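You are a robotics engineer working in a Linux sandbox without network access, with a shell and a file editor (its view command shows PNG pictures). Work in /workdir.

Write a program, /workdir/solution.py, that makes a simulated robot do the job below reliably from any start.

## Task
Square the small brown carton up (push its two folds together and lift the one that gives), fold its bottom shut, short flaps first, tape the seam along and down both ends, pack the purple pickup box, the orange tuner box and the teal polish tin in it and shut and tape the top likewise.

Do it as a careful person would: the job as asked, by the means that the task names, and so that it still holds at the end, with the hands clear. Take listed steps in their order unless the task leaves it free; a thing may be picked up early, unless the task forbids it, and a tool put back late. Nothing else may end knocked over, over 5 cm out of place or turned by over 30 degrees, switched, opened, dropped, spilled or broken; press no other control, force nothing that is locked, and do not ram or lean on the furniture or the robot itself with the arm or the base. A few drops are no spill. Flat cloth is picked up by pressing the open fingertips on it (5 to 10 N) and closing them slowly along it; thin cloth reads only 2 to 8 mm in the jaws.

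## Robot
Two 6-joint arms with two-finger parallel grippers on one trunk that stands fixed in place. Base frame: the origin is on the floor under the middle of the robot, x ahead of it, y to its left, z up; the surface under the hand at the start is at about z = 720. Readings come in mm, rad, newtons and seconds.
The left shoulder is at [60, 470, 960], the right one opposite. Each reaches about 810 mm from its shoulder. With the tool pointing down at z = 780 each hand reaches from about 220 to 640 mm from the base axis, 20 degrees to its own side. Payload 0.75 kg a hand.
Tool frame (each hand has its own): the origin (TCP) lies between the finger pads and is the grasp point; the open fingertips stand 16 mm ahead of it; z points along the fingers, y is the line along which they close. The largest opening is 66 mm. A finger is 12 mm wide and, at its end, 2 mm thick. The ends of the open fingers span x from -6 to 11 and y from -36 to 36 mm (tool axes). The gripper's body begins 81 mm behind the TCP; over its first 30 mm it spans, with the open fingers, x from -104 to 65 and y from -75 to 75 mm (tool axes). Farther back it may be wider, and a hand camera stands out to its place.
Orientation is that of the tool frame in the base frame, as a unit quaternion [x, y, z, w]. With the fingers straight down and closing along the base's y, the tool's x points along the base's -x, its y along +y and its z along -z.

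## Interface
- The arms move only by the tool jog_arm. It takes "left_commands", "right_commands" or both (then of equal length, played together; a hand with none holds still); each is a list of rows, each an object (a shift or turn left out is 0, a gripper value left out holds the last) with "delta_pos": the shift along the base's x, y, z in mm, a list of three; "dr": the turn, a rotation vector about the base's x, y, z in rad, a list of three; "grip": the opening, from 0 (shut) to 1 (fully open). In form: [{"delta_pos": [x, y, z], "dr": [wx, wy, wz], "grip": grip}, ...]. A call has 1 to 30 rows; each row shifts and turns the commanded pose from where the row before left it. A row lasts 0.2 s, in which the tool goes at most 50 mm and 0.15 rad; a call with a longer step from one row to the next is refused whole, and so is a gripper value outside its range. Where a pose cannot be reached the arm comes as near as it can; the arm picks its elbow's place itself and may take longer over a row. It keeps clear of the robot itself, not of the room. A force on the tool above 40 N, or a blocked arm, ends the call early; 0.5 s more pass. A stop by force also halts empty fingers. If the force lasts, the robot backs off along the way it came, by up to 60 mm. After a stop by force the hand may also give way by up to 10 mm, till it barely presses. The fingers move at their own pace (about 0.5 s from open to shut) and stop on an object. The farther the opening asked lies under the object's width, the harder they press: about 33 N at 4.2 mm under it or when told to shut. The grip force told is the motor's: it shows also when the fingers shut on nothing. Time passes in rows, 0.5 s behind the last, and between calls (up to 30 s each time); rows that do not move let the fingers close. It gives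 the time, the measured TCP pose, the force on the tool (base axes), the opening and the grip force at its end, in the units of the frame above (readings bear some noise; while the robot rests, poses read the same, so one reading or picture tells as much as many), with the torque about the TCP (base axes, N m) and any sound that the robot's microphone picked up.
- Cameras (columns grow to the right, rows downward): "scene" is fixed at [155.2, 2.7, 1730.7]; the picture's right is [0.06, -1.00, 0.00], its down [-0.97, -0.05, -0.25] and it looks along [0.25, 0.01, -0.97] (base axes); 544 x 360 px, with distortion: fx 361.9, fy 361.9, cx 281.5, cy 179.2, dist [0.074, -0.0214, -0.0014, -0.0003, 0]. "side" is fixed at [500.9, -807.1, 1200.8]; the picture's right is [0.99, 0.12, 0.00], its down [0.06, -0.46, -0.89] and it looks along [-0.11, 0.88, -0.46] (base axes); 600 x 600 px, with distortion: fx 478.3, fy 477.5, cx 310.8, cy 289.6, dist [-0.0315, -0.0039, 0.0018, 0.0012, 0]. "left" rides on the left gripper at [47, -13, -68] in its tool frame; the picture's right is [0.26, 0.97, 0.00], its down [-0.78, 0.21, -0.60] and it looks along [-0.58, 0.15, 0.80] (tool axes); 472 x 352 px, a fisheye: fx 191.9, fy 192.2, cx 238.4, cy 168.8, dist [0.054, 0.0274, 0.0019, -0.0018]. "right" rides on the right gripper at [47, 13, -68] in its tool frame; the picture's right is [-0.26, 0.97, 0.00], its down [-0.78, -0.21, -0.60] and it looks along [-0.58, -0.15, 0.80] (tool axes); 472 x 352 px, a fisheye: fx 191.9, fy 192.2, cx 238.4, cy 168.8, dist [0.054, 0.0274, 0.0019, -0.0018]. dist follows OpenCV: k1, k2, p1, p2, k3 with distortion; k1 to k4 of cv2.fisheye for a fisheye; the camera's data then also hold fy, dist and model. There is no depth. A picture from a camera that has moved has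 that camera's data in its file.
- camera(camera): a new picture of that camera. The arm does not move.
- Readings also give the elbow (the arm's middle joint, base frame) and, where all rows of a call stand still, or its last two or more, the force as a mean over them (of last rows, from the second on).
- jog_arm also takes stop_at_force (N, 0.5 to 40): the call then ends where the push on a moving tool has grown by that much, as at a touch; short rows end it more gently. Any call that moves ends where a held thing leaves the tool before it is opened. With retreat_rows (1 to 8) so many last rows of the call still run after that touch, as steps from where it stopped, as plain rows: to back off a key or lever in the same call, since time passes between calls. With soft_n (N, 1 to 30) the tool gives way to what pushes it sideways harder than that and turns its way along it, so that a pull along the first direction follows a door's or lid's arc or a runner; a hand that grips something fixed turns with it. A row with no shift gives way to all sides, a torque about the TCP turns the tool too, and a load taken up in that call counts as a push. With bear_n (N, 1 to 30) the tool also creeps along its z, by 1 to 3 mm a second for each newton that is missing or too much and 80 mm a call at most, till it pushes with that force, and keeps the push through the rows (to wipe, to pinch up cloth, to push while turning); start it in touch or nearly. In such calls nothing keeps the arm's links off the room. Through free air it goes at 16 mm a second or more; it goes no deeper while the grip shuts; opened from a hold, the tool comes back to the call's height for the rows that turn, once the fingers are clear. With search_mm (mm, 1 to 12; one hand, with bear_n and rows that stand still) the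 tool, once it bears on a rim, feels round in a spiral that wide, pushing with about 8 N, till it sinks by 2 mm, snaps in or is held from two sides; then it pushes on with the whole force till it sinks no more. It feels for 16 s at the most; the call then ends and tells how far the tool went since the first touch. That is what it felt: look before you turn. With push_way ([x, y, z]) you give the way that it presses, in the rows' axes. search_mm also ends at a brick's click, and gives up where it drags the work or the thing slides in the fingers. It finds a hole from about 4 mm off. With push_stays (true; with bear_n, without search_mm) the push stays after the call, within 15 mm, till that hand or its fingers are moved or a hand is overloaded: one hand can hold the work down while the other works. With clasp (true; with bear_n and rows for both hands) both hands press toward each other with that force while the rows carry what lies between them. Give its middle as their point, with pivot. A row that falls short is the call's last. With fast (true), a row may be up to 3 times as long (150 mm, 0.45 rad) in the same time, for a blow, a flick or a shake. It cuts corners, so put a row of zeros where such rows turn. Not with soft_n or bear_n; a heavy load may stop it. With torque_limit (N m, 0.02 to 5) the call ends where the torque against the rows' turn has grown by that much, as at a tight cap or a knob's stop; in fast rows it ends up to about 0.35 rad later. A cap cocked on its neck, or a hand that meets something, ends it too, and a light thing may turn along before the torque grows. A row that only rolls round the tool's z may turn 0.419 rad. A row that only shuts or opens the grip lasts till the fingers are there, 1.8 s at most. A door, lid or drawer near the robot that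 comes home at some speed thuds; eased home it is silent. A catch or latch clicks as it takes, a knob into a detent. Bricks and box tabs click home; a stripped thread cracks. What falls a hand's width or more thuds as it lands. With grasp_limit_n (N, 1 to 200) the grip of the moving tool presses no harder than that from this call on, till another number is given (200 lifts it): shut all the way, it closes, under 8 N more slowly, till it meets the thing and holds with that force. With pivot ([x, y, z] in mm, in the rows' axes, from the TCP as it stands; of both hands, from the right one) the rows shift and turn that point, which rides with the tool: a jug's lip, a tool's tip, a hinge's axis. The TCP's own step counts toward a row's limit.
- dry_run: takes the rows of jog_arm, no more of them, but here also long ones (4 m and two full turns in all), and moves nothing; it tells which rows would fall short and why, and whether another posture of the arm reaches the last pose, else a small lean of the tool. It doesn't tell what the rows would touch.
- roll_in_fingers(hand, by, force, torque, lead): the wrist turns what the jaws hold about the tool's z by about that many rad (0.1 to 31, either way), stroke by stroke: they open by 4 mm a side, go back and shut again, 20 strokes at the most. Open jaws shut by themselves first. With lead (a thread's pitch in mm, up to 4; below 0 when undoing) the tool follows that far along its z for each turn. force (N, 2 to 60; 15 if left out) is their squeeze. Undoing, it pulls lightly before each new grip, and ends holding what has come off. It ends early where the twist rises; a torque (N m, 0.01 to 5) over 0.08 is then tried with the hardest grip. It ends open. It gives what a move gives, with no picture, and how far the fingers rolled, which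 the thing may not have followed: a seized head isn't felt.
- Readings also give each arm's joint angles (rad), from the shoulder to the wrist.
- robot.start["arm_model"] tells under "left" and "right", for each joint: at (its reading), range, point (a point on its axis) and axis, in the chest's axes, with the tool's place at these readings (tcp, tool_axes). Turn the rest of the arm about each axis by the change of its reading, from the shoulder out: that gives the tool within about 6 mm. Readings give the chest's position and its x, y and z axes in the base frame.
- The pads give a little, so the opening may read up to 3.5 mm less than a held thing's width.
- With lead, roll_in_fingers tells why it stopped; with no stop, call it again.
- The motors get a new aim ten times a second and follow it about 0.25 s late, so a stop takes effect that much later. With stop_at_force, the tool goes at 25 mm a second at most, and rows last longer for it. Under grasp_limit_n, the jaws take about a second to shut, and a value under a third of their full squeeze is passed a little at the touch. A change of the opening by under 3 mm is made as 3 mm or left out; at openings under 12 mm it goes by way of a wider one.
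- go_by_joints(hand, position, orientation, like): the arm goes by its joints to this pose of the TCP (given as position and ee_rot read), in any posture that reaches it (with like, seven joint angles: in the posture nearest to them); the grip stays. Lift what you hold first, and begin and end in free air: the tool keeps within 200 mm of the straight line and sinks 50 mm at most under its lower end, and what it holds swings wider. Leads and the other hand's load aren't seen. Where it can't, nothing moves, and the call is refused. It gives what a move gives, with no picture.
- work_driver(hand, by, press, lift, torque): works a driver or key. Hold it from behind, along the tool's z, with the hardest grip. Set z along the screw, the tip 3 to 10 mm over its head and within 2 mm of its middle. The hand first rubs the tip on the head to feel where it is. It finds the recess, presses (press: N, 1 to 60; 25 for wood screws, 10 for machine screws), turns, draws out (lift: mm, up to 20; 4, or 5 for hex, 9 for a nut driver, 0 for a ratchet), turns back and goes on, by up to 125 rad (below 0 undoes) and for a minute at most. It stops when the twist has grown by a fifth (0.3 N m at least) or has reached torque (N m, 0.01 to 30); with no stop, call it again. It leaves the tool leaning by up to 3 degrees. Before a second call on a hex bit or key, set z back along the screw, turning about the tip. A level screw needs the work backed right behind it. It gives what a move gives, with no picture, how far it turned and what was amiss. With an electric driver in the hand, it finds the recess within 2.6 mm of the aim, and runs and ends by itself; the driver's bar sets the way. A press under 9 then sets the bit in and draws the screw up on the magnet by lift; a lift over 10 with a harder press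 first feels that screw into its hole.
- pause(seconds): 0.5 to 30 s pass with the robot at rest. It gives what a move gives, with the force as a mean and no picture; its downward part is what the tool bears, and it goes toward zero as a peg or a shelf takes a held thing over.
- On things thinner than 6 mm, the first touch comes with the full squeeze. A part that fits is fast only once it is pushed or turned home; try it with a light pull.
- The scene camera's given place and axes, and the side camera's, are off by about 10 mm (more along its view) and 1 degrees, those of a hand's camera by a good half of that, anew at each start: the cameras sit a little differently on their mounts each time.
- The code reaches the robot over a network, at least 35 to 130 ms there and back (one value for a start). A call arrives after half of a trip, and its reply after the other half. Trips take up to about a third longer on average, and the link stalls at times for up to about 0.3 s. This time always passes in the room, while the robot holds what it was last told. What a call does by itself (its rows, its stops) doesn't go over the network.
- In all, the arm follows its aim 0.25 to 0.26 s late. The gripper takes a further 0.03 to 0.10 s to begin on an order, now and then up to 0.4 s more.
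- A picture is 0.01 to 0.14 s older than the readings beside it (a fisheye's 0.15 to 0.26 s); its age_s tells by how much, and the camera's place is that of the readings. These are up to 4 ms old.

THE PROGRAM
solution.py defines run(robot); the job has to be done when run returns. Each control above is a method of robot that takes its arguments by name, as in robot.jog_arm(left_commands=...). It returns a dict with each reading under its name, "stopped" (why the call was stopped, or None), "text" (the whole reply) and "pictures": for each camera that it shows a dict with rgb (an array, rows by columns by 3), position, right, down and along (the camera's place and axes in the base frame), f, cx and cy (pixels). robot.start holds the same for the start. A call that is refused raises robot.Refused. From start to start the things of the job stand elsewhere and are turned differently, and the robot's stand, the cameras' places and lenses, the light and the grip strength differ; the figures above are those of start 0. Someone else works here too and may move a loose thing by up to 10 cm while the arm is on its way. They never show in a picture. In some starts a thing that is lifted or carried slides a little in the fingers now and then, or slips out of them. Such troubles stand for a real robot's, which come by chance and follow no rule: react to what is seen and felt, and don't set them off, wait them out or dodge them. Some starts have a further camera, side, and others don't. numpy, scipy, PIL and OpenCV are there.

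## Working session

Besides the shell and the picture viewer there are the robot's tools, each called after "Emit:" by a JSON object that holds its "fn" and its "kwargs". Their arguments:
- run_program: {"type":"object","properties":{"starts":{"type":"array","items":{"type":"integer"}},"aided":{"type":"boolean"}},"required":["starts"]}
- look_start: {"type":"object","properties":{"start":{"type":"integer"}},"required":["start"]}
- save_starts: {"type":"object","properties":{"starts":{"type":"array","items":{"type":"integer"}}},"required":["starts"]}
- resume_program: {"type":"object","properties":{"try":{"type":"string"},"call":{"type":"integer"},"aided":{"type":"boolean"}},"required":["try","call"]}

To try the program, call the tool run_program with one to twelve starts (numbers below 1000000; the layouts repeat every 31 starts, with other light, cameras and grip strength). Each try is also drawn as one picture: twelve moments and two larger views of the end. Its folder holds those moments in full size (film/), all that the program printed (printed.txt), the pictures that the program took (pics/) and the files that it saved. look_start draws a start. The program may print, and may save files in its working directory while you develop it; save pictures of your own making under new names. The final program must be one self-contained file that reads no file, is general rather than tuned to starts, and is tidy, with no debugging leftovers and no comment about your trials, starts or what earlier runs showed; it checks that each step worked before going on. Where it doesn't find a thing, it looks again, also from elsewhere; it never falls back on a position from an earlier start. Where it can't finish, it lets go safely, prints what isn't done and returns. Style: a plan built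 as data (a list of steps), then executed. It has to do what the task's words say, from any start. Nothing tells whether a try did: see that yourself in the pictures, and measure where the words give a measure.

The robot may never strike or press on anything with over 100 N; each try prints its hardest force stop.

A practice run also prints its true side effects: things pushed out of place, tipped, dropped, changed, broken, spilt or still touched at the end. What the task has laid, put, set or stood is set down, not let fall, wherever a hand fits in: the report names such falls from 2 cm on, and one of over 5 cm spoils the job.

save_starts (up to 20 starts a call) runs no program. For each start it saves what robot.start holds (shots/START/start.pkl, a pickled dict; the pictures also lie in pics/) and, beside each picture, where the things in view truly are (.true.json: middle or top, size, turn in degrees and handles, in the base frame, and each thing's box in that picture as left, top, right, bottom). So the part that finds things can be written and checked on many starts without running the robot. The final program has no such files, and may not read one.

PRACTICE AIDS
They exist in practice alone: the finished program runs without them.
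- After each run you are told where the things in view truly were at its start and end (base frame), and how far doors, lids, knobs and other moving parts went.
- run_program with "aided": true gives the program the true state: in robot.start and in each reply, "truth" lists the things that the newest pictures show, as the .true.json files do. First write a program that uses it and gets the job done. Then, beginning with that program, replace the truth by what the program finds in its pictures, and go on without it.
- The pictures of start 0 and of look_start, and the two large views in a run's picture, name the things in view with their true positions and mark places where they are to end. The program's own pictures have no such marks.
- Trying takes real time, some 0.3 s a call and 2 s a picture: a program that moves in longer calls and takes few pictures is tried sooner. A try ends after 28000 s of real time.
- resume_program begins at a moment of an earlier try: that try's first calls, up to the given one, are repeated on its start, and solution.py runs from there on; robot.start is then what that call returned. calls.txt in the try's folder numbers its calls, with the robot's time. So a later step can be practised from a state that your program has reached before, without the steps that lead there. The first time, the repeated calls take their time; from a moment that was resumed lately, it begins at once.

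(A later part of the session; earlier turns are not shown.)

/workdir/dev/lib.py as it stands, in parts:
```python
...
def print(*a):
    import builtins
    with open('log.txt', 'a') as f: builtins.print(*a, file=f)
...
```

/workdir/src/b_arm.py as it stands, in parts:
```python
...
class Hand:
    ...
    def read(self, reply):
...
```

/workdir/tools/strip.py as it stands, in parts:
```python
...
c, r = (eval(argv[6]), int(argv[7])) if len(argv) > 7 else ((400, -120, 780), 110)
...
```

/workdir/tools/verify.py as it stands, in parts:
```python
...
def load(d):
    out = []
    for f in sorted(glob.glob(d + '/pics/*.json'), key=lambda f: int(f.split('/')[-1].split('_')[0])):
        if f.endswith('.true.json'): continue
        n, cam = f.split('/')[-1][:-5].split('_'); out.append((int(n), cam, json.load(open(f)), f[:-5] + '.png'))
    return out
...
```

Emit:
{"fn": "run_program", "kwargs": {"starts": [3124,3125,3126,3127,3128,3129,3130,3131,3132,3133,3153,3154]}}

```text
start 3124: the program ran to its end; ended at 1659 s after 888 calls; force stops 0; side effects: none; picture: runs/115_start3124/film.png
truly, at the start (base frame, mm): small brown carton middle [387.0, -121.0, 722.0], turned -78.0 degrees; purple pickup box middle [378.0, 148.0, 749.0], turned 77.0 degrees; small brown carton inside top [344.0, -130.0, 793.0], turned -78.0 degrees; orange tuner box middle [469.0, 123.0, 751.0], turned 70.0 degrees; teal polish tin middle [560.0, 97.0, 754.0], turned 74.0 degrees; small brown carton back wall middle [417.0, -257.0, 731.0], turned to 178.0 degrees (shut 90.0, open 0.0); small brown carton back bottom flap middle [333.0, -276.0, 731.0], turned to 0.0 degrees (shut 90.0, open 0.0); order board middle [469.0, 123.0, 724.0], turned 74.0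 degrees; small brown carton front bottom flap middle [303.0, -139.0, 722.0], turned to 0.0 degrees (shut 90.0, open 0.0); small brown carton left wall middle [380.0, -86.0, 728.0], turned to 2.0 degrees (shut 90.0, open 0.0); small brown carton left bottom flap middle [299.0, -104.0, 728.0], turned to 0.0 degrees (shut 90.0, open 0.0); small brown carton right bottom flap middle [344.0, -309.0, 724.0], turned to -0.0 degrees (shut 90.0, open 0.0); small brown carton back top flap middle [501.0, -239.0, 731.0], turned to 0.0 degrees (shut 90.0, open 0.0); small brown carton front top flap middle [472.0, -102.0, 722.0], turned to 0.0 degrees (shut 90.0, open 0.0); small brown carton left top flap middle [460.0, -69.0, 728.0], turned to 0.0 degrees (shut 90.0, open 0.0); small brown carton right top flap middle [505.0, -274.0, 724.0], turned to -0.0 degrees (shut 90.0, open 0.0)
truly, at the end (base frame, mm): small brown carton middle [332.0, -197.0, 772.0], turned 128.0 degrees; red tape gun middle [404.0, -487.0, 749.0], turned -18.0 degrees
truly, parts that move: small brown carton back wall turns from 90 (shut) to 0 (open) degrees: 178 at the start, 45 to 178 on the way, 92.7 at the end; small brown carton back bottom flap turns from 90 (shut) to 0 (open) degrees: 0 at the start, -1.5 to 90.3 on the way, 90 at the end; small brown carton front bottom flap turns from 90 (shut) to 0 (open) degrees: 0 at the start, 0 to 90.4 on the way, 90 at the end; small brown carton left wall turns from 90 (shut) to 0 (open) degrees: 2 at the start, 2 to 135 on the way, 87.3 at the end; small brown carton left bottom flap turns from 90 (shut) to 0 (open) degrees: 0 at the start, -4.4 to 124.2 on the way, 89.7 at the end; small brown carton right bottom flap turns from 90 (shut)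 to 0 (open) degrees: -0 at the start, -4.9 to 121.5 on the way, 89.7 at the end; small brown carton back top flap turns from 90 (shut) to 0 (open) degrees: 0 at the start, -4 to 90.3 on the way, 90.3 at the end; small brown carton front top flap turns from 90 (shut) to 0 (open) degrees: 0 at the start, -1.5 to 90.3 on the way, 90.2 at the end
The carton is packed, shut and taped.

start 3125: the program ran to its end; ended at 1720 s after 900 calls; force stops 0; side effects: none; picture: runs/115_start3125/film.png
truly, at the start (base frame, mm): small brown carton middle [439.0, -120.0, 722.0], turned -58.0 degrees; purple pickup box middle [420.0, 182.0, 749.0], turned 122.0 degrees; small brown carton inside top [401.0, -143.0, 793.0], turned -58.0 degrees; orange tuner box middle [503.0, 229.0, 751.0], turned 115.0 degrees; teal polish tin middle [586.0, 275.0, 754.0], turned 119.0 degrees; small brown carton left bottom flap middle [350.0, -133.0, 728.0], turned to 0.0 degrees (shut 90.0, open 0.0); order board middle [503.0, 229.0, 724.0], turned 119.0 degrees; small brown carton front bottom flap middle [365.0, -165.0, 722.0], turned to 0.0 degrees (shut 90.0, open 0.0); small brown carton left wall middle [420.0, -90.0, 728.0], turned to 2.0 degrees (shut 90.0, open 0.0); small brown carton back bottom flap middle [439.0, -284.0, 731.0], turned to 0.0 degrees (shut 90.0, open 0.0); small brown carton left top flap middle [490.0, -47.0, 728.0], turned to 0.0 degrees (shut 90.0, open 0.0); small brown carton back wall middle [512.0, -239.0, 731.0], turned to 178.0 degrees (shut 90.0, open 0.0); small brown carton front top flap middle [512.0, -74.0, 722.0], turned to 0.0 degrees (shut 90.0, open 0.0); small brown carton right bottom flap middle [460.0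, -312.0, 724.0], turned to -0.0 degrees (shut 90.0, open 0.0); small brown carton right wall middle [531.0, -269.0, 724.0], turned to 2.0 degrees (shut 90.0, open 0.0); small brown carton back top flap middle [586.0, -193.0, 731.0], turned to 0.0 degrees (shut 90.0, open 0.0)
truly, at the end (base frame, mm): small brown carton middle [333.0, -187.0, 772.0], turned 128.0 degrees; red tape gun middle [451.0, -524.0, 749.0], turned 7.0 degrees
truly, parts that move: small brown carton left bottom flap turns from 90 (shut) to 0 (open) degrees: 0 at the start, -4.2 to 124.8 on the way, 89.7 at the end; small brown carton front bottom flap turns from 90 (shut) to 0 (open) degrees: 0 at the start, 0 to 90.4 on the way, 90 at the end; small brown carton left wall turns from 90 (shut) to 0 (open) degrees: 2 at the start, 2 to 135 on the way, 87.2 at the end; small brown carton back bottom flap turns from 90 (shut) to 0 (open) degrees: 0 at the start, -2.2 to 90.3 on the way, 90 at the end; small brown carton left top flap turns from 90 (shut) to 0 (open) degrees: 0 at the start, -1 to 118.3 on the way, 90 at the end; small brown carton back wall turns from 90 (shut) to 0 (open) degrees: 178 at the start, 45 to 178 on the way, 92.8 at the end; small brown carton front top flap turns from 90 (shut) to 0 (open) degrees: 0 at the start, -0.8 to 90.3 on the way, 90.2 at the end; small brown carton right bottom flap turns from 90 (shut) to 0 (open) degrees: -0 at the start, -5.2 to 121.7 on the way, 89.7 at the end
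The carton is packed, shut and taped.

start 3126: the program ran to its end; ended at 1689 s after 910 calls; force stops 0; side effects: none; picture: runs/115_start3126/film.png
truly, at the start (base frame, mm): small brown carton middle [327.0, -172.0, 722.0], turned -69.0 degrees; purple pickup box middle [476.0, 259.0, 749.0], turned -19.0 degrees; small brown carton inside top [285.0, -188.0, 793.0], turned -69.0 degrees; orange tuner box middle [440.0, 171.0, 751.0], turned -26.0 degrees; teal polish tin middle [404.0, 83.0, 754.0], turned -22.0 degrees; small brown carton right top flap middle [467.0, -306.0, 724.0], turned to -0.0 degrees (shut 90.0, open 0.0); small brown carton back top flap middle [458.0, -271.0, 731.0], turned to 0.0 degrees (shut 90.0, open 0.0); small brown carton back wall middle [377.0, -302.0, 731.0], turned to 178.0 degrees (shut 90.0, open 0.0); order board middle [440.0, 171.0, 724.0], turned -22.0 degrees; red tape gun middle [347.0, -520.0, 749.0], turned 7.0 degrees; small brown carton back bottom flap middle [296.0, -333.0, 731.0], turned to 0.0 degrees (shut 90.0, open 0.0); small brown carton left top flap middle [392.0, -109.0, 728.0], turned to 0.0 degrees (shut 90.0, open 0.0); small brown carton front top flap middle [408.0, -141.0, 722.0], turned to 0.0 degrees (shut 90.0, open 0.0); small brown carton left wall middle [315.0, -139.0, 728.0], turned to 2.0 degrees (shut 90.0, open 0.0); small brown carton front bottom flap middle [246.0, -203.0, 722.0], turned to 0.0 degrees (shut 90.0, open 0.0); small brown carton left bottom flap middle [238.0, -168.0, 728.0], turned to 0.0 degrees (shut 90.0, open 0.0)
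truly, at the end (base frame, mm): small brown carton middle [327.0, -191.0, 772.0], turned 130.0 degrees; red tape gun middle [362.0, -511.0, 749.0], turned 10.0 degrees
truly, parts that move: small brown carton right top flap turns from 90 (shut) to 0 (open) degrees: -0 at the start, -0.5 to 119.6 on the way, 90 at the end; small brown carton back top flap turns from 90 (shut) to 0 (open) degrees: 0 at the start, -3.4 to 90.3 on the way, 90.3 at the end; small brown carton back wall turns from 90 (shut) to 0 (open) degrees: 178 at the start, 45 to 178 on the way, 91.8 at the end; small brown carton back bottom flap turns from 90 (shut) to 0 (open) degrees: 0 at the start, -0.9 to 90.3 on the way, 90 at the end; small brown carton left top flap turns from 90 (shut) to 0 (open) degrees: 0 at the start, -0.4 to 118 on the way, 90 at the end; small brown carton front top flap turns from 90 (shut) to 0 (open) degrees: 0 at the start, -1.7 to 90.3 on the way, 90.3 at the end; small brown carton left wall turns from 90 (shut) to 0 (open) degrees: 2 at the start, 2 to 135 on the way, 88.2 at the end; small brown carton front bottom flap turns from 90 (shut) to 0 (open) degrees: 0 at the start, 0 to 90.3 on the way, 90 at the end
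pack the purple box: the purple box has moved
The carton is packed, shut and taped.

start 3127: the program ran to its end; ended at 1807 s after 937 calls; force stops 0; side effects: none; picture: runs/115_start3127/film.png
truly, at the start (base frame, mm): small brown carton middle [401.0, -125.0, 722.0], turned -102.0 degrees; purple pickup box middle [515.0, 130.0, 749.0], turned 154.0 degrees; small brown carton inside top [357.0, -116.0, 793.0], turned -102.0 degrees; orange tuner box middle [561.0, 213.0, 751.0], turned 147.0 degrees; teal polish tin middle [607.0, 296.0, 754.0], turned 151.0 degrees; small brown carton left bottom flap middle [327.0, -74.0, 728.0], turned to 0.0 degrees (shut 90.0, open 0.0); small brown carton front bottom flap middle [316.0, -108.0, 722.0], turned to 0.0 degrees (shut 90.0, open 0.0); order board middle [561.0, 213.0, 724.0], turned 151.0 degrees; small brown carton left wall middle [408.0, -91.0, 728.0], turned to 2.0 degrees (shut 90.0, open 0.0); small brown carton back bottom flap middle [288.0, -245.0, 731.0], turned to 0.0 degrees (shut 90.0, open 0.0); small brown carton back wall middle [373.0, -262.0, 731.0], turned to 178.0 degrees (shut 90.0, open 0.0); small brown carton left top flap middle [489.0, -107.0, 728.0], turned to 0.0 degrees (shut 90.0, open 0.0); small brown carton right bottom flap middle [285.0, -280.0, 724.0], turned to -0.0 degrees (shut 90.0, open 0.0); small brown carton front top flap middle [486.0, -142.0, 722.0], turned to 0.0 degrees (shut 90.0, open 0.0); small brown carton back top flap middle [458.0, -279.0, 731.0], turned to 0.0 degrees (shut 90.0, open 0.0)
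truly, at the end (base frame, mm): small brown carton middle [325.0, -198.0, 772.0], turned 126.0 degrees; small brown carton inside top [383.0, -155.0, 728.0], turned 126.0 degrees; red tape gun middle [472.0, -498.0, 749.0], turned 25.0 degrees
truly, parts that move: small brown carton left bottom flap turns from 90 (shut) to 0 (open) degrees: 0 at the start, -4.6 to 124.7 on the way, 89.7 at the end; small brown carton front bottom flap turns from 90 (shut) to 0 (open) degrees: 0 at the start, 0 to 90.4 on the way, 90 at the end; small brown carton left wall turns from 90 (shut) to 0 (open) degrees: 2 at the start, 2 to 135 on the way, 87.4 at the end; small brown carton back bottom flap turns from 90 (shut) to 0 (open) degrees: 0 at the start, -1.3 to 90.3 on the way, 90 at the end; small brown carton back wall turns from 90 (shut) to 0 (open) degrees: 178 at the start, 45 to 178 on the way, 92.6 at the end; small brown carton left top flap turns from 90 (shut) to 0 (open) degrees: 0 at the start, -0.3 to 118.3 on the way, 90 at the end; small brown carton right bottom flap turns from 90 (shut) to 0 (open) degrees: -0 at the start, -4.9 to 121.9 on the way, 89.7 at the end; small brown carton front top flap turns from 90 (shut) to 0 (open) degrees: 0 at the start, -1.9 to 90.3 on the way, 90.2 at the end
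The carton is packed, shut and taped.

start 3128: the program ran to its end; ended at 1736 s after 938 calls; force stops 0; side effects: none; picture: runs/115_start3128/film.png
truly, at the start (base frame, mm): small brown carton middle [358.0, -152.0, 722.0], turned -98.0 degrees; purple pickup box middle [338.0, 170.0, 749.0], turned 66.0 degrees; small brown carton inside top [314.0, -146.0, 793.0], turned -98.0 degrees; orange tuner box middle [423.0, 127.0, 751.0], turned 59.0 degrees; teal polish tin middle [508.0, 84.0, 754.0], turned 63.0 degrees; order board middle [423.0, 127.0, 724.0], turned 63.0 degrees; small brown carton left bottom flap middle [281.0, -106.0, 728.0], turned to 0.0 degrees (shut 90.0, open 0.0); small brown carton left wall middle [363.0, -117.0, 728.0], turned to 2.0 degrees (shut 90.0, open 0.0); small brown carton front bottom flap middle [272.0, -140.0, 722.0], turned to 0.0 degrees (shut 90.0, open 0.0); small brown carton back bottom flap middle [253.0, -279.0, 731.0], turned to 0.0 degrees (shut 90.0, open 0.0); small brown carton back wall middle [339.0, -290.0, 731.0], turned to 178.0 degrees (shut 90.0, open 0.0); small brown carton left top flap middle [444.0, -128.0, 728.0], turned to 0.0 degrees (shut 90.0, open 0.0); small brown carton front top flap middle [443.0, -164.0, 722.0], turned to 0.0 degrees (shut 90.0, open 0.0); small brown carton right bottom flap middle [252.0, -314.0, 724.0], turned to -0.0 degrees (shut 90.0, open 0.0); small brown carton right wall middle [334.0, -325.0, 724.0], turned to 2.0 degrees (shut 90.0, open 0.0); small brown carton back top flap middle [424.0, -302.0, 731.0], turned to 0.0 degrees (shut 90.0, open 0.0)
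truly, at the end (base frame, mm): small brown carton middle [333.0, -198.0, 772.0], turned 129.0 degrees; red tape gun middle [408.0, -506.0, 749.0], turned -21.0 degrees
truly, parts that move: small brown carton left bottom flap turns from 90 (shut) to 0 (open) degrees: 0 at the start, -3.6 to 124.1 on the way, 89.7 at the end; small brown carton left wall turns from 90 (shut) to 0 (open) degrees: 2 at the start, 2 to 135 on the way, 87.2 at the end; small brown carton front bottom flap turns from 90 (shut) to 0 (open) degrees: 0 at the start, 0 to 90.3 on the way, 90 at the end; small brown carton back bottom flap turns from 90 (shut) to 0 (open) degrees: 0 at the start, -0.6 to 90.3 on the way, 90 at the end; small brown carton back wall turns from 90 (shut) to 0 (open) degrees: 178 at the start, 45 to 178 on the way, 92.8 at the end; small brown carton left top flap turns from 90 (shut) to 0 (open) degrees: 0 at the start, -0.5 to 117.8 on the way, 90 at the end; small brown carton front top flap turns from 90 (shut) to 0 (open) degrees: 0 at the start, -2.7 to 90.3 on the way, 90.2 at the end; small brown carton right bottom flap turns from 90 (shut) to 0 (open) degrees: -0 at the start, -5 to 121.3 on the way, 89.7 at the end
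tape the top: stopped in row 11 (right hand): the held thing left the tool; the commanded pose is now the measured one
The carton is packed, shut and taped.

start 3129: the program ran to its end; ended at 1623 s after 897 calls; force stops 0; side effects: none; picture: runs/115_start3129/film.png
truly, at the start (base frame, mm): purple pickup box middle [568.0, 150.0, 749.0], turned -90.0 degrees; small brown carton inside top [412.0, -115.0, 793.0], turned -79.0 degrees; orange tuner box middle [473.0, 154.0, 751.0], turned -97.0 degrees; teal polish tin middle [378.0, 159.0, 754.0], turned -93.0 degrees; small brown carton front bottom flap middle [371.0, -123.0, 722.0], turned to 0.0 degrees (shut 90.0, open 0.0); small brown carton left bottom flap middle [368.0, -88.0, 728.0], turned to 0.0 degrees (shut 90.0, open 0.0); small brown carton back bottom flap middle [397.0, -260.0, 731.0], turned to 0.0 degrees (shut 90.0, open 0.0); small brown carton left wall middle [449.0, -72.0, 728.0], turned to 2.0 degrees (shut 90.0, open 0.0); small brown carton back wall middle [481.0, -244.0, 731.0], turned to 178.0 degrees (shut 90.0, open 0.0); small brown carton right bottom flap middle [407.0, -294.0, 724.0], turned to -0.0 degrees (shut 90.0, open 0.0); small brown carton right wall middle [488.0, -279.0, 724.0], turned to 2.0 degrees (shut 90.0, open 0.0); small brown carton left top flap middle [530.0, -57.0, 728.0], turned to 0.0 degrees (shut 90.0, open 0.0); small brown carton front top flap middle [540.0, -91.0, 722.0], turned to 0.0 degrees (shut 90.0, open 0.0); order board middle [473.0, 154.0, 724.0], turned -93.0 degrees; small brown carton back top flap middle [566.0, -228.0, 731.0], turned to 0.0 degrees (shut 90.0, open 0.0); small brown carton right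 top flap middle [569.0, -264.0, 724.0], turned to -0.0 degrees (shut 90.0, open 0.0)
truly, at the end (base frame, mm): small brown carton middle [322.0, -195.0, 772.0], turned 129.0 degrees; small brown carton inside top [378.0, -150.0, 728.0], turned 129.0 degrees; red tape gun middle [422.0, -464.0, 749.0], turned -20.0 degrees
truly, parts that move: small brown carton front bottom flap turns from 90 (shut) to 0 (open) degrees: 0 at the start, 0 to 90.4 on the way, 90 at the end; small brown carton left bottom flap turns from 90 (shut) to 0 (open) degrees: 0 at the start, -4 to 124.1 on the way, 89.7 at the end; small brown carton back bottom flap turns from 90 (shut) to 0 (open) degrees: 0 at the start, -1 to 90.3 on the way, 90 at the end; small brown carton left wall turns from 90 (shut) to 0 (open) degrees: 2 at the start, 2 to 135 on the way, 87.3 at the end; small brown carton back wall turns from 90 (shut) to 0 (open) degrees: 178 at the start, 45 to 178 on the way, 92.7 at the end; small brown carton right bottom flap turns from 90 (shut) to 0 (open) degrees: -0 at the start, -5 to 121.3 on the way, 89.8 at the end; small brown carton right wall turns from 90 (shut) to 0 (open) degrees: 2 at the start, 2 to 135 on the way, 87.3 at the end; small brown carton left top flap turns from 90 (shut) to 0 (open) degrees: 0 at the start, -1 to 118 on the way, 90 at the end
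The carton is packed, shut and taped.

start 3130: the program ran to its end; ended at 1685 s after 879 calls; force stops 0; side effects: none; picture: runs/115_start3130/film.png
truly, at the start (base frame, mm): purple pickup box middle [289.0, 128.0, 749.0], turned 138.0 degrees; small brown carton inside top [324.0, -101.0, 793.0], turned -121.0 degrees; orange tuner box middle [356.0, 195.0, 751.0], turned 131.0 degrees; teal polish tin middle [423.0, 263.0, 754.0], turned 135.0 degrees; order board middle [356.0, 195.0, 724.0], turned 135.0 degrees; small brown carton back wall middle [289.0, -244.0, 731.0], turned to 178.0 degrees (shut 90.0, open 0.0); small brown carton back bottom flap middle [215.0, -199.0, 731.0], turned to 0.0 degrees (shut 90.0, open 0.0); small brown carton left wall middle [380.0, -94.0, 728.0], turned to 2.0 degrees (shut 90.0, open 0.0); small brown carton front bottom flap middle [288.0, -79.0, 722.0], turned to 0.0 degrees (shut 90.0, open 0.0); small brown carton left bottom flap middle [310.0, -51.0, 728.0], turned to 0.0 degrees (shut 90.0, open 0.0); small brown carton back top flap middle [362.0, -289.0, 731.0], turned to 0.0 degrees (shut 90.0, open 0.0); small brown carton right wall middle [270.0, -274.0, 724.0], turned to 2.0 degrees (shut 90.0, open 0.0); small brown carton right bottom flap middle [200.0, -231.0, 724.0], turned to -0.0 degrees (shut 90.0, open 0.0); small brown carton front top flap middle [435.0, -169.0, 722.0], turned to 0.0 degrees (shut 90.0, open 0.0); small brown carton left top flap middle [450.0, -137.0, 728.0], turned to 0.0 degrees (shut 90.0, open 0.0); small brown carton right top flap middle [341.0, -317.0, 724.0], turned to -0.0 degrees (shut 90.0, open 0.0)
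truly, at the end (base frame, mm): small brown carton middle [339.0, -190.0, 772.0], turned 128.0 degrees; red tape gun middle [373.0, -453.0, 749.0], turned 24.0 degrees
truly, parts that move: small brown carton back wall turns from 90 (shut) to 0 (open) degrees: 178 at the start, 45 to 178 on the way, 92.8 at the end; small brown carton back bottom flap turns from 90 (shut) to 0 (open) degrees: 0 at the start, -1.1 to 90.3 on the way, 90 at the end; small brown carton left wall turns from 90 (shut) to 0 (open) degrees: 2 at the start, 2 to 135 on the way, 87.2 at the end; small brown carton front bottom flap turns from 90 (shut) to 0 (open) degrees: 0 at the start, 0 to 90.4 on the way, 90 at the end; small brown carton left bottom flap turns from 90 (shut) to 0 (open) degrees: 0 at the start, -4.4 to 124.5 on the way, 89.7 at the end; small brown carton back top flap turns from 90 (shut) to 0 (open) degrees: 0 at the start, -1.5 to 90.3 on the way, 90.3 at the end; small brown carton right wall turns from 90 (shut) to 0 (open) degrees: 2 at the start, 2 to 135 on the way, 87.2 at the end; small brown carton right bottom flap turns from 90 (shut) to 0 (open) degrees: -0 at the start, -4.9 to 121.6 on the way, 89.7 at the end
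The carton is packed, shut and taped.

start 3131: the program ran to its end; ended at 1837 s after 949 calls; force stops 0; side effects: none; picture: runs/115_start3131/film.png
truly, at the start (base frame, mm): small brown carton middle [357.0, -93.0, 722.0], turned -82.0 degrees; purple pickup box middle [366.0, 298.0, 749.0], turned 46.0 degrees; small brown carton inside top [313.0, -99.0, 793.0], turned -82.0 degrees; orange tuner box middle [431.0, 228.0, 751.0], turned 39.0 degrees; teal polish tin middle [496.0, 159.0, 754.0], turned 43.0 degrees; small brown carton left wall middle [352.0, -58.0, 728.0], turned to 2.0 degrees (shut 90.0, open 0.0); small brown carton left bottom flap middle [270.0, -70.0, 728.0], turned to 0.0 degrees (shut 90.0, open 0.0); small brown carton left top flap middle [433.0, -46.0, 728.0], turned to 0.0 degrees (shut 90.0, open 0.0); small brown carton front bottom flap middle [271.0, -105.0, 722.0], turned to 0.0 degrees (shut 90.0, open 0.0); order board middle [431.0, 228.0, 724.0], turned 43.0 degrees; small brown carton front top flap middle [442.0, -80.0, 722.0], turned to 0.0 degrees (shut 90.0, open 0.0); small brown carton back wall middle [377.0, -231.0, 731.0], turned to 178.0 degrees (shut 90.0, open 0.0); small brown carton back bottom flap middle [291.0, -243.0, 731.0], turned to 0.0 degrees (shut 90.0, open 0.0); small brown carton back top flap middle [462.0, -219.0, 731.0], turned to 0.0 degrees (shut 90.0, open 0.0); small brown carton right wall middle [382.0, -266.0, 724.0], turned to 2.0 degrees (shut 90.0, open 0.0); small brown carton right bottom flap middle [300.0, -278.0, 724.0], turned to -0.0 degrees (shut 90.0, open 0.0)
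truly, at the end (base frame, mm): small brown carton middle [337.0, -194.0, 772.0], turned 128.0 degrees; red tape gun middle [381.0, -550.0, 749.0], turned -33.0 degrees
truly, parts that move: small brown carton left wall turns from 90 (shut) to 0 (open) degrees: 2 at the start, 2 to 135 on the way, 87.3 at the end; small brown carton left bottom flap turns from 90 (shut) to 0 (open) degrees: 0 at the start, -4.9 to 125 on the way, 89.7 at the end; small brown carton left top flap turns from 90 (shut) to 0 (open) degrees: 0 at the start, 0 to 118.8 on the way, 90 at the end; small brown carton front bottom flap turns from 90 (shut) to 0 (open) degrees: 0 at the start, 0 to 90.3 on the way, 90 at the end; small brown carton front top flap turns from 90 (shut) to 0 (open) degrees: 0 at the start, -1.5 to 90.3 on the way, 90.2 at the end; small brown carton back wall turns from 90 (shut) to 0 (open) degrees: 178 at the start, 45 to 178 on the way, 92.7 at the end; small brown carton back bottom flap turns from 90 (shut) to 0 (open) degrees: 0 at the start, -0.1 to 90.3 on the way, 90 at the end; small brown carton back top flap turns from 90 (shut) to 0 (open) degrees: 0 at the start, -1.2 to 90.4 on the way, 90.3 at the end
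pack the purple box: stopped in row 8 (right hand): the held thing left the tool; the commanded pose is now the measured one
The carton is packed, shut and taped.

start 3132: the program ran to its end; ended at 1848 s after 1014 calls; force stops 0; side effects: none; picture: runs/115_start3132/film.png
truly, at the start (base frame, mm): small brown carton middle [452.0, -95.0, 722.0], turned -93.0 degrees; purple pickup box middle [311.0, 111.0, 749.0], turned -176.0 degrees; small brown carton inside top [408.0, -92.0, 794.0], turned -93.0 degrees; orange tuner box middle [309.0, 206.0, 751.0], turned 177.0 degrees; teal polish tin middle [307.0, 301.0, 754.0], turned -179.0 degrees; small brown carton front bottom flap middle [366.0, -90.0, 722.0], turned to -0.0 degrees (shut 90.0, open 0.0); small brown carton left bottom flap middle [372.0, -55.0, 728.0], turned to 0.0 degrees (shut 90.0, open 0.0); small brown carton left wall middle [454.0, -60.0, 728.0], turned to 2.0 degrees (shut 90.0, open 0.0); small brown carton back bottom flap middle [359.0, -230.0, 731.0], turned to 0.0 degrees (shut 90.0, open 0.0); order board middle [309.0, 206.0, 724.0], turned -179.0 degrees; small brown carton back wall middle [445.0, -234.0, 731.0], turned to 178.0 degrees (shut 90.0, open 0.0); small brown carton right bottom flap middle [361.0, -265.0, 724.0], turned to -0.0 degrees (shut 90.0, open 0.0); small brown carton left top flap middle [537.0, -64.0, 728.0], turned to 0.0 degrees (shut 90.0, open 0.0); small brown carton front top flap middle [539.0, -99.0, 722.0], turned to -0.0 degrees (shut 90.0, open 0.0); small brown carton back top flap middle [531.0, -239.0, 731.0], turned to 0.0 degrees (shut 90.0, open 0.0); carton leaflet middle [772.0, -163.0, 853.0],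 turned -74.0 degrees
truly, at the end (base frame, mm): small brown carton middle [329.0, -194.0, 772.0], turned 129.0 degrees; red tape gun middle [441.0, -485.0, 749.0], turned 11.0 degrees
truly, parts that move: small brown carton front bottom flap turns from 90 (shut) to 0 (open) degrees: -0 at the start, -0 to 90.4 on the way, 90 at the end; small brown carton left bottom flap turns from 90 (shut) to 0 (open) degrees: 0 at the start, -4.5 to 124.7 on the way, 89.7 at the end; small brown carton left wall turns from 90 (shut) to 0 (open) degrees: 2 at the start, 2 to 135 on the way, 87.3 at the end; small brown carton back bottom flap turns from 90 (shut) to 0 (open) degrees: 0 at the start, -0.5 to 90.3 on the way, 90 at the end; small brown carton back wall turns from 90 (shut) to 0 (open) degrees: 178 at the start, 45 to 178 on the way, 92.7 at the end; small brown carton right bottom flap turns from 90 (shut) to 0 (open) degrees: -0 at the start, -5.2 to 121.5 on the way, 89.7 at the end; small brown carton left top flap turns from 90 (shut) to 0 (open) degrees: 0 at the start, 0 to 118.2 on the way, 90 at the end; small brown carton front top flap turns from 90 (shut) to 0 (open) degrees: -0 at the start, -1.4 to 90.3 on the way, 90.2 at the end
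pack the orange box: stopped in row 3 (left hand): the held thing left the tool; the commanded pose is now the measured one
sliding the orange box to its end: stopped in row 11 (right hand): the held thing left the tool; the commanded pose is now the measured one
tape the top: stopped in row 6 (right hand): the held thing left the tool; the commanded pose is now the measured one
The carton is packed, shut and taped.

start 3133: the program ran to its end; ended at 1766 s after 921 calls; force stops 0; side effects: none; picture: runs/115_start3133/film.png
truly, at the start (base frame, mm): small brown carton middle [508.0, -153.0, 722.0], turned -134.0 degrees; purple pickup box middle [534.0, 310.0, 749.0], turned 31.0 degrees; small brown carton inside top [476.0, -122.0, 793.0], turned -134.0 degrees; orange tuner box middle [579.0, 226.0, 751.0], turned 24.0 degrees; teal polish tin middle [624.0, 142.0, 754.0], turned 28.0 degrees; order board middle [579.0, 226.0, 724.0], turned 28.0 degrees; small brown carton back bottom flap middle [349.0, -195.0, 731.0], turned to 0.0 degrees (shut 90.0, open 0.0); small brown carton right bottom flap middle [328.0, -223.0, 724.0], turned to -0.0 degrees (shut 90.0, open 0.0); small brown carton front bottom flap middle [446.0, -93.0, 722.0], turned to 0.0 degrees (shut 90.0, open 0.0); small brown carton back wall middle [412.0, -254.0, 731.0], turned to 178.0 degrees (shut 90.0, open 0.0); small brown carton left bottom flap middle [473.0, -70.0, 728.0], turned to 0.0 degrees (shut 90.0, open 0.0); small brown carton left wall middle [533.0, -127.0, 728.0], turned to 2.0 degrees (shut 90.0, open 0.0); small brown carton back top flap middle [474.0, -314.0, 731.0], turned to 0.0 degrees (shut 90.0, open 0.0); small brown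 carton front top flap middle [571.0, -212.0, 722.0], turned to 0.0 degrees (shut 90.0, open 0.0); small brown carton left top flap middle [592.0, -184.0, 728.0], turned to 0.0 degrees (shut 90.0, open 0.0)
truly, at the end (base frame, mm): small brown carton middle [330.0, -197.0, 772.0], turned 128.0 degrees; red tape gun middle [488.0, -484.0, 749.0], turned 15.0 degrees
truly, parts that move: small brown carton back bottom flap turns from 90 (shut) to 0 (open) degrees: 0 at the start, -0.9 to 90.3 on the way, 90 at the end; small brown carton right bottom flap turns from 90 (shut) to 0 (open) degrees: -0 at the start, -4.9 to 122.6 on the way, 89.7 at the end; small brown carton front bottom flap turns from 90 (shut) to 0 (open) degrees: 0 at the start, -0.4 to 90.4 on the way, 90 at the end; small brown carton back wall turns from 90 (shut) to 0 (open) degrees: 178 at the start, 45 to 178 on the way, 92.7 at the end; small brown carton left bottom flap turns from 90 (shut) to 0 (open) degrees: 0 at the start, -5 to 124 on the way, 89.7 at the end; small brown carton left wall turns from 90 (shut) to 0 (open) degrees: 2 at the start, 2 to 135 on the way, 87.3 at the end; small brown carton back top flap turns from 90 (shut) to 0 (open) degrees: 0 at the start, -2.6 to 90.4 on the way, 90.3 at the end; small brown carton front top flap turns from 90 (shut) to 0 (open) degrees: 0 at the start, -1.3 to 90.3 on the way, 90.2 at the end
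The carton is packed, shut and taped.

start 3153: the program ran to its end; ended at 1880 s after 1042 calls; force stops 0; side effects: none; picture: runs/115_start3153/film.png
truly, at the start (base frame, mm): small brown carton middle [466.0, -117.0, 722.0], turned -115.0 degrees; purple pickup box middle [604.0, 149.0, 749.0], turned -140.0 degrees; small brown carton inside top [425.0, -98.0, 793.0], turned -115.0 degrees; orange tuner box middle [547.0, 225.0, 751.0], turned -147.0 degrees; teal polish tin middle [489.0, 301.0, 754.0], turned -143.0 degrees; order board middle [547.0, 225.0, 724.0], turned -143.0 degrees; small brown carton left bottom flap middle [406.0, -51.0, 728.0], turned to 0.0 degrees (shut 90.0, open 0.0); small brown carton back bottom flap middle [329.0, -208.0, 731.0], turned to 0.0 degrees (shut 90.0, open 0.0); small brown carton front bottom flap middle [387.0, -81.0, 722.0], turned to 0.0 degrees (shut 90.0, open 0.0); small brown carton right bottom flap middle [318.0, -242.0, 724.0], turned to -0.0 degrees (shut 90.0, open 0.0); small brown carton back wall middle [407.0, -244.0, 731.0], turned to 178.0 degrees (shut 90.0, open 0.0); small brown carton left wall middle [480.0, -85.0, 728.0], turned to 2.0 degrees (shut 90.0, open 0.0); small brown carton right wall middle [392.0, -276.0, 724.0], turned to 2.0 degrees (shut 90.0, open 0.0); small brown carton back top flap middle [486.0, -280.0, 731.0], turned to 0.0 degrees (shut 90.0, open 0.0); small brown carton front top flap middle [544.0, -153.0, 722.0], turned to 0.0 degrees (shut 90.0, open 0.0); small brown carton right top flap middle [467.0, -311.0, 724.0], turned to -0.0 degrees (shut 90.0, open 0.0)
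truly, at the end (base frame, mm): small brown carton middle [329.0, -194.0, 772.0], turned 128.0 degrees; red tape gun middle [464.0, -464.0, 749.0], turned 20.0 degrees
truly, parts that move: small brown carton left bottom flap turns from 90 (shut) to 0 (open) degrees: 0 at the start, -3.4 to 124.2 on the way, 89.7 at the end; small brown carton back bottom flap turns from 90 (shut) to 0 (open) degrees: 0 at the start, -0.9 to 90.3 on the way, 90 at the end; small brown carton front bottom flap turns from 90 (shut) to 0 (open) degrees: 0 at the start, 0 to 90.4 on the way, 90 at the end; small brown carton right bottom flap turns from 90 (shut) to 0 (open) degrees: -0 at the start, -4.9 to 121.7 on the way, 89.7 at the end; small brown carton back wall turns from 90 (shut) to 0 (open) degrees: 178 at the start, 45 to 178 on the way, 92.8 at the end; small brown carton left wall turns from 90 (shut) to 0 (open) degrees: 2 at the start, 2 to 135 on the way, 87.2 at the end; small brown carton right wall turns from 90 (shut) to 0 (open) degrees: 2 at the start, 2 to 135 on the way, 87.2 at the end; small brown carton back top flap turns from 90 (shut) to 0 (open) degrees: 0 at the start, -1.4 to 90.4 on the way, 90.3 at the end
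pack the orange box: stopped in row 1 (left hand): the held thing left the tool; the commanded pose is now the measured one
tape the top: stopped in row 6 (right hand): the held thing left the tool; the commanded pose is now the measured one
tape the top: stopped in row 26 (right hand): the held thing left the tool; the commanded pose is now the measured one
The carton is packed, shut and taped.

start 3154: the program ran to its end; ended at 1700 s after 918 calls; force stops 0; side effects: none; picture: runs/115_start3154/film.png
truly, at the start (base frame, mm): small brown carton middle [413.0, -207.0, 722.0], turned -103.0 degrees; purple pickup box middle [481.0, 12.0, 749.0], turned -161.0 degrees; small brown carton inside top [370.0, -198.0, 793.0], turned -103.0 degrees; orange tuner box middle [454.0, 103.0, 751.0], turned -168.0 degrees; teal polish tin middle [427.0, 194.0, 754.0], turned -164.0 degrees; small brown carton back wall middle [382.0, -344.0, 731.0], turned to 178.0 degrees (shut 90.0, open 0.0); small brown carton back bottom flap middle [298.0, -325.0, 731.0], turned to 0.0 degrees (shut 90.0, open 0.0); small brown carton back top flap middle [467.0, -363.0, 731.0], turned to 0.0 degrees (shut 90.0, open 0.0); small brown carton front bottom flap middle [329.0, -188.0, 722.0], turned to 0.0 degrees (shut 90.0, open 0.0); order board middle [454.0, 103.0, 724.0], turned -164.0 degrees; small brown carton left wall middle [421.0, -173.0, 728.0], turned to 2.0 degrees (shut 90.0, open 0.0); small brown carton left bottom flap middle [340.0, -155.0, 728.0], turned to 0.0 degrees (shut 90.0, open 0.0); small brown carton front top flap middle [497.0, -226.0, 722.0], turned to 0.0 degrees (shut 90.0, open 0.0); small brown carton left top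 flap middle [501.0, -191.0, 728.0], turned to 0.0 degrees (shut 90.0, open 0.0); red tape gun middle [371.0, -564.0, 749.0], turned 21.0 degrees
truly, at the end (base frame, mm): small brown carton middle [333.0, -217.0, 772.0], turned 128.0 degrees; red tape gun middle [379.0, -557.0, 749.0], turned 23.0 degrees; small brown carton left top flap middle [430.0, -226.0, 819.0], turned to 90.0 degrees (shut 90.0, open 0.0)
truly, parts that move: small brown carton back wall turns from 90 (shut) to 0 (open) degrees: 178 at the start, 45 to 178 on the way, 92.7 at the end; small brown carton back bottom flap turns from 90 (shut) to 0 (open) degrees: 0 at the start, -1.1 to 90.3 on the way, 90 at the end; small brown carton back top flap turns from 90 (shut) to 0 (open) degrees: 0 at the start, -1 to 90.4 on the way, 90.3 at the end; small brown carton front bottom flap turns from 90 (shut) to 0 (open) degrees: 0 at the start, 0 to 90.4 on the way, 90 at the end; small brown carton left wall turns from 90 (shut) to 0 (open) degrees: 2 at the start, 2 to 135 on the way, 87.3 at the end; small brown carton left bottom flap turns from 90 (shut) to 0 (open) degrees: 0 at the start, -3.8 to 124 on the way, 89.7 at the end; small brown carton front top flap turns from 90 (shut) to 0 (open) degrees: 0 at the start, -2.9 to 90.3 on the way, 90.2 at the end; small brown carton left top flap turns from 90 (shut) to 0 (open) degrees: 0 at the start, 0 to 124.4 on the way, 90 at the end
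The carton is packed, shut and taped.
```

```bash
cd /workdir; cat tools/verify.py; python3 tools/verify.py 115_start; python3 -c "
from PIL import Image; print(Image.open('/workdir/view/m.png').size)"
```

```text
import sys, glob, json, numpy as np, cv2
def load(d):
    out = []
    for f in sorted(glob.glob(d + '/pics/*.json'), key=lambda f: int(f.split('/')[-1].split('_')[0])):
        if f.endswith('.true.json'): continue
        n, cam = f.split('/')[-1][:-5].split('_'); out.append((int(n), cam, json.load(open(f)), f[:-5] + '.png'))
    return out
def pix(j, p):
    v = np.array([j['right'], j['down'], j['along']]) @ (np.array(p, float) - j['position'])
    if j.get('model') == 'fisheye':
        r = np.hypot(*v[:2]); th = np.arctan2(r, v[2]); k = th * (1 + 0.054 * th ** 2) / r
    else: k = 1 / v[2]
    return j['cx'] + j['f'] * k * v[0], j['cy'] + j['f'] * k * v[1]
def crop(pic, p, r, size=(150, 125)):
    im = cv2.imread(pic[3]); x, y = pix(pic[2], p); s = size[0] / (2 * r)
    out = cv2.warpAffine(im, np.array([[s, 0, size[0] / 2 - s * x], [0, s, size[1] / 2 - s * y]]), size, flags=cv2.INTER_CUBIC)
    g = np.clip(110 / max(np.median(out), 1), 1, 3); return np.clip(out * g, 0, 255).astype(np.uint8)
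def row(d):
    P = load(d); C = np.array([388, -148, 790]); u = np.array([np.cos(np.radians(-49)), np.sin(np.radians(-49)), 0])
    near = lambda i, j: np.linalg.norm((np.array(P[i][2]['position']) - P[j][2]['position'])[:2]) < 70
    checks = [k for k in range(1, len(P)) if P[k][1] == 'right' and P[k - 1][1] == 'left' and all(abs(P[i][2]['along'][2]) < 0.55 for i in (k - 1, k)) and near(k, -1) and near(k - 1, -2)]
    def scene(k): return next(P[i] for i in range(k, -1, -1) if P[i][1] == 'scene')
    tiles = []
    last = checks[-1]; early = [k for k in checks if all(np.dot(P[k - i][2]['along'], P[last - i][2]['along']) > 0.985 and P[k - i][2]['position'][2] > P[last - i][2]['position'][2] + 45 for i in (0, 1)) and P[k][0] < P[last][0] - 250]
    for k, up in ((early[-1] if early else None, 70), (last, 0)):
        if k is None: tiles += [np.zeros((125, 150, 3), np.uint8)] * 3; continue
        c = C + (0, 0, up)
        tiles += [crop(scene(k), c + (0, 0, 20), 66), crop(P[k - 1], c - u * 108, 80), crop(P[k], c + u * 108, 80)]
    singles = [k for k in range(early[-1] if early else 1, last) if P[k][1] == 'right' and P[k - 1][1] != 'left' or P[k][1] == 'right' and P[k][0] - P[k - 1][0] > 1]
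    singles = [k for k in singles if P[k][2]['position'][2] < 900 and P[k][2]['position'][1] > -200]
    k = next(k for k in range(singles[-1], last) if P[k][1] == 'right' and P[k - 1][1] == 'left' and P[k][0] - P[k - 1][0] == 1)
    pic = [P[i] for i in range(singles[-1], k) if P[i][1] == 'scene'][-2]
    tiles.insert(3, crop(pic, (385, -150, 790), 72))
    out = np.hstack(tiles); cv2.putText(out, d.split('start')[-1], (2, 12), 0, 0.45, (255, 255, 255), 1); return out
def safe(d):
    try: return row(d)
    except Exception as e: print(d, repr(e)); return np.zeros((125, 1050, 3), np.uint8)
if __name__ == '__main__':
    D = sorted(sum([glob.glob('/workdir/runs/%s*' % a) for a in sys.argv[1:]], []))
    cv2.imwrite('/workdir/view/m.png', np.vstack([safe(d) for d in D]))
/workdir/runs/115_start3153 IndexError('list index out of range')
(1050, 1500)
```

View /workdir/view/m.png

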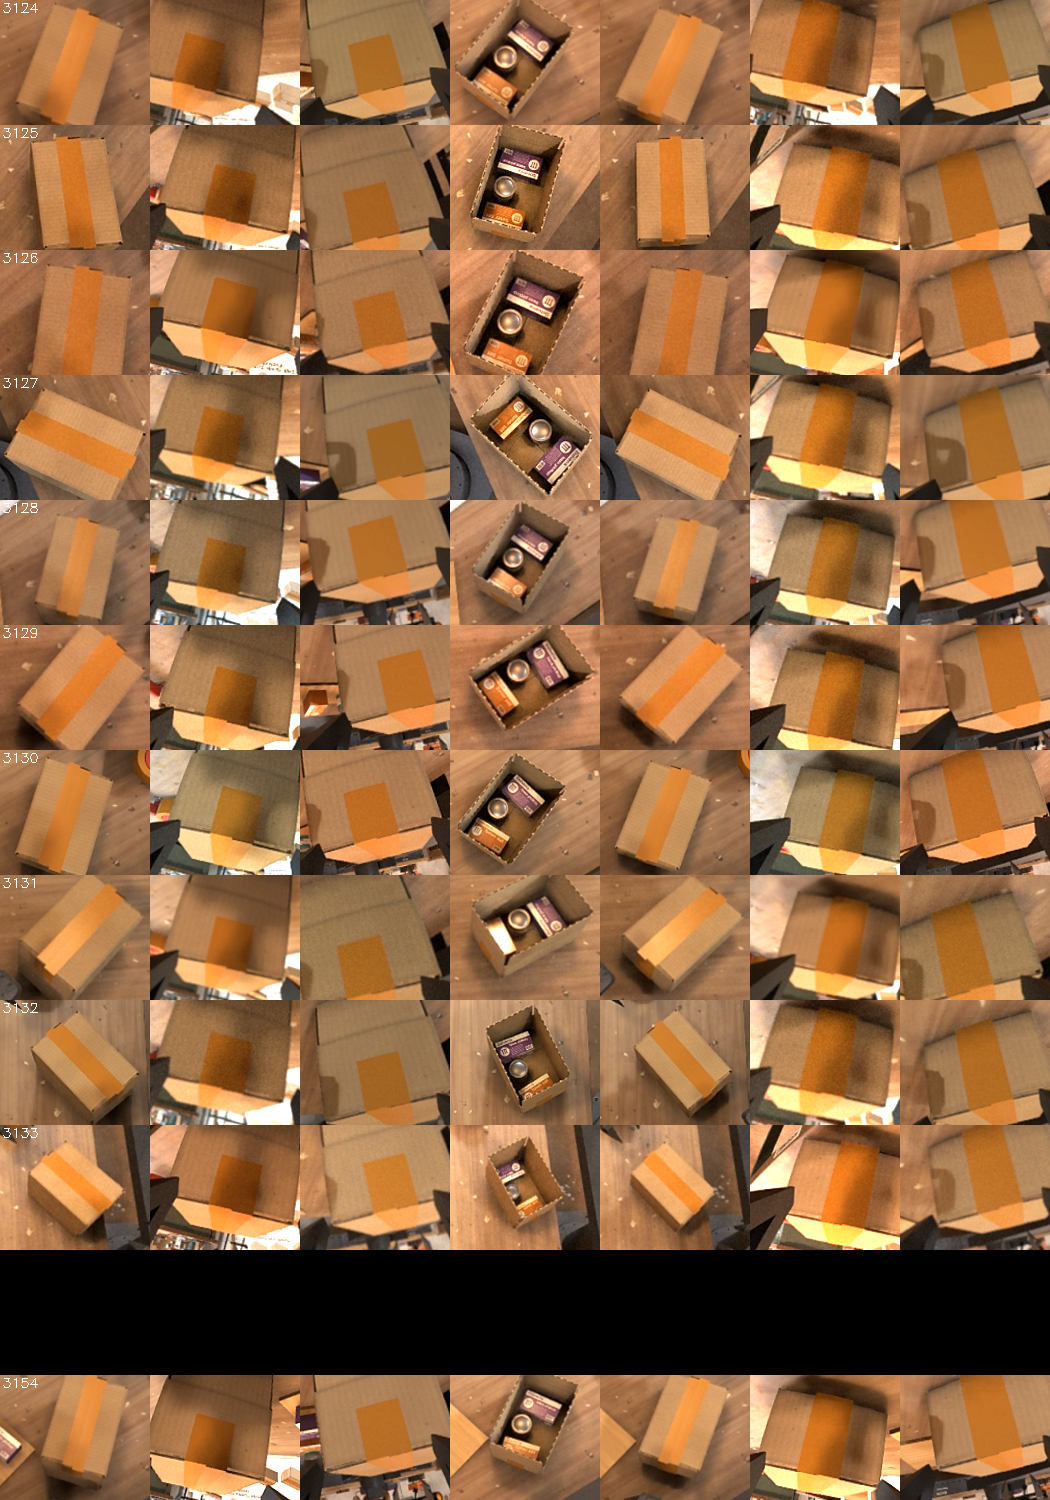

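```bash
cd /workdir; cat tools/strip.py; python3 - <<'EOF'
import sys; sys.argv=['x']
exec(open('/workdir/tools/verify.py').read().split("if __name__")[0])
P = load('/workdir/runs/115_start3153')
print(' '.join('%d%s' % (n, c[0] if c!='side' else 'S') for n, c, _, _ in P))
EOF
grep -n "left the tool" runs/115_start3153/calls.txt | cut -c1-200; head -5 runs/115_start3153/calls.txt | cut -c1-200
```

```text
"""strip.py RUN_startN cam first last [step] : the program's own pictures between two picture numbers, cropped round the carton"""
import sys
argv = sys.argv; exec(open('/workdir/tools/verify.py').read().split('if __name__')[0])
P = [p for p in load('/workdir/runs/' + argv[1]) if p[1] in argv[2].split(',') and int(argv[3]) <= p[0] <= int(argv[4])][::int(argv[5]) if len(argv) > 5 else 1]
c, r = (eval(argv[6]), int(argv[7])) if len(argv) > 7 else ((400, -120, 780), 110)
T = []
for p in P:
    t = crop(p, c, r if p[1] != 'side' else r * 1.5, (240, 200)); cv2.putText(t, '%d %s' % p[:2], (2, 12), 0, 0.45, (255, 255, 255), 1); T.append(t)
T += [T[0] * 0] * (-len(T) % 6); cv2.imwrite('/workdir/view/m.png', np.vstack([np.hstack(T[k:k + 6]) for k in range(0, len(T), 6)])); print(len(P))
0l 0s 0S 0r 4s 5S 9l 13l 17l 21l 26l 31l 37r 41r 45r 49r 54r 59r 62s 63S 65s 66S 67l 69s 70S 71r 75s 76S 93s 94S 99s 100S 101l 102r 130s 131S 136s 137S 138r 154s 155S 158s 159S 160r 176s 177S 180s 181S 182r 197s 198S 202s 203l 204r 206s 207S 208l 209r 222s 223S 227s 228l 229r 231s 232S 233l 234r 240s 241l 242r 244s 245S 246l 247r 271s 272S 276s 277S 278l 279r 292s 293S 296s 297S 307s 308S 309s 311s 312S 313r 317r 333s 334S 335l 343s 344S 345l 347s 348l 357r 379r 412s 413S 414r 415s 416S 417s 421s 422S 423l 424r 431s 432S 444s 445S 449s 450S 451l 452r 465s 466S 471s 472S 485s 486S 488s 489S 490l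 492s 493S 494l 498l 518s 519S 520l 522s 523S 524l 528r 550s 551S 552s 554s 555S 556l 558s 559S 560l 563l 575s 576S 578s 579S 580l 582s 583S 584l 587l 604s 605S 606l 608s 609S 610l 613r 636s 637S 638s 640s 641S 642l 644s 645S 646l 649l 666s 667S 668l 670s 671S 672l 675r 690s 691S 692s 697s 698S 711s 712S 716s 717l 718r 720s 721S 722l 723r 735s 736S 740s 741l 742r 744s 745S 746l 747r 753s 754l 755r 757s 758S 759l 760r 782s 783S 788s 789S 790l 791r 803s 804S 809s 810S 822s 823S 824s 826s 827S 828r 832r 847s 848S 850s 851r 854r 857r 860r 874s 875r 878r 881r 884r 887s 888S 889r 890s 892s 893S 894r 898r 913s 914S 915l 923s 924S 925l 927s 928l 936r 957r 980s 981S 983s 984r 987r 990r 993r 1004s 1005r 1008r 1011r 1014r 1028s 1029r 1032r 1035r 1038r 1041s 1042S 1043r 1044s 1049s 1050S 1051l 1052r 1059r 1074s 1075S 1076r
1 3.8 s jog_arm
2 7.7 s jog_arm
3 7.8 s camera
4 7.8 s camera
5 13.7 s jog_arm
```

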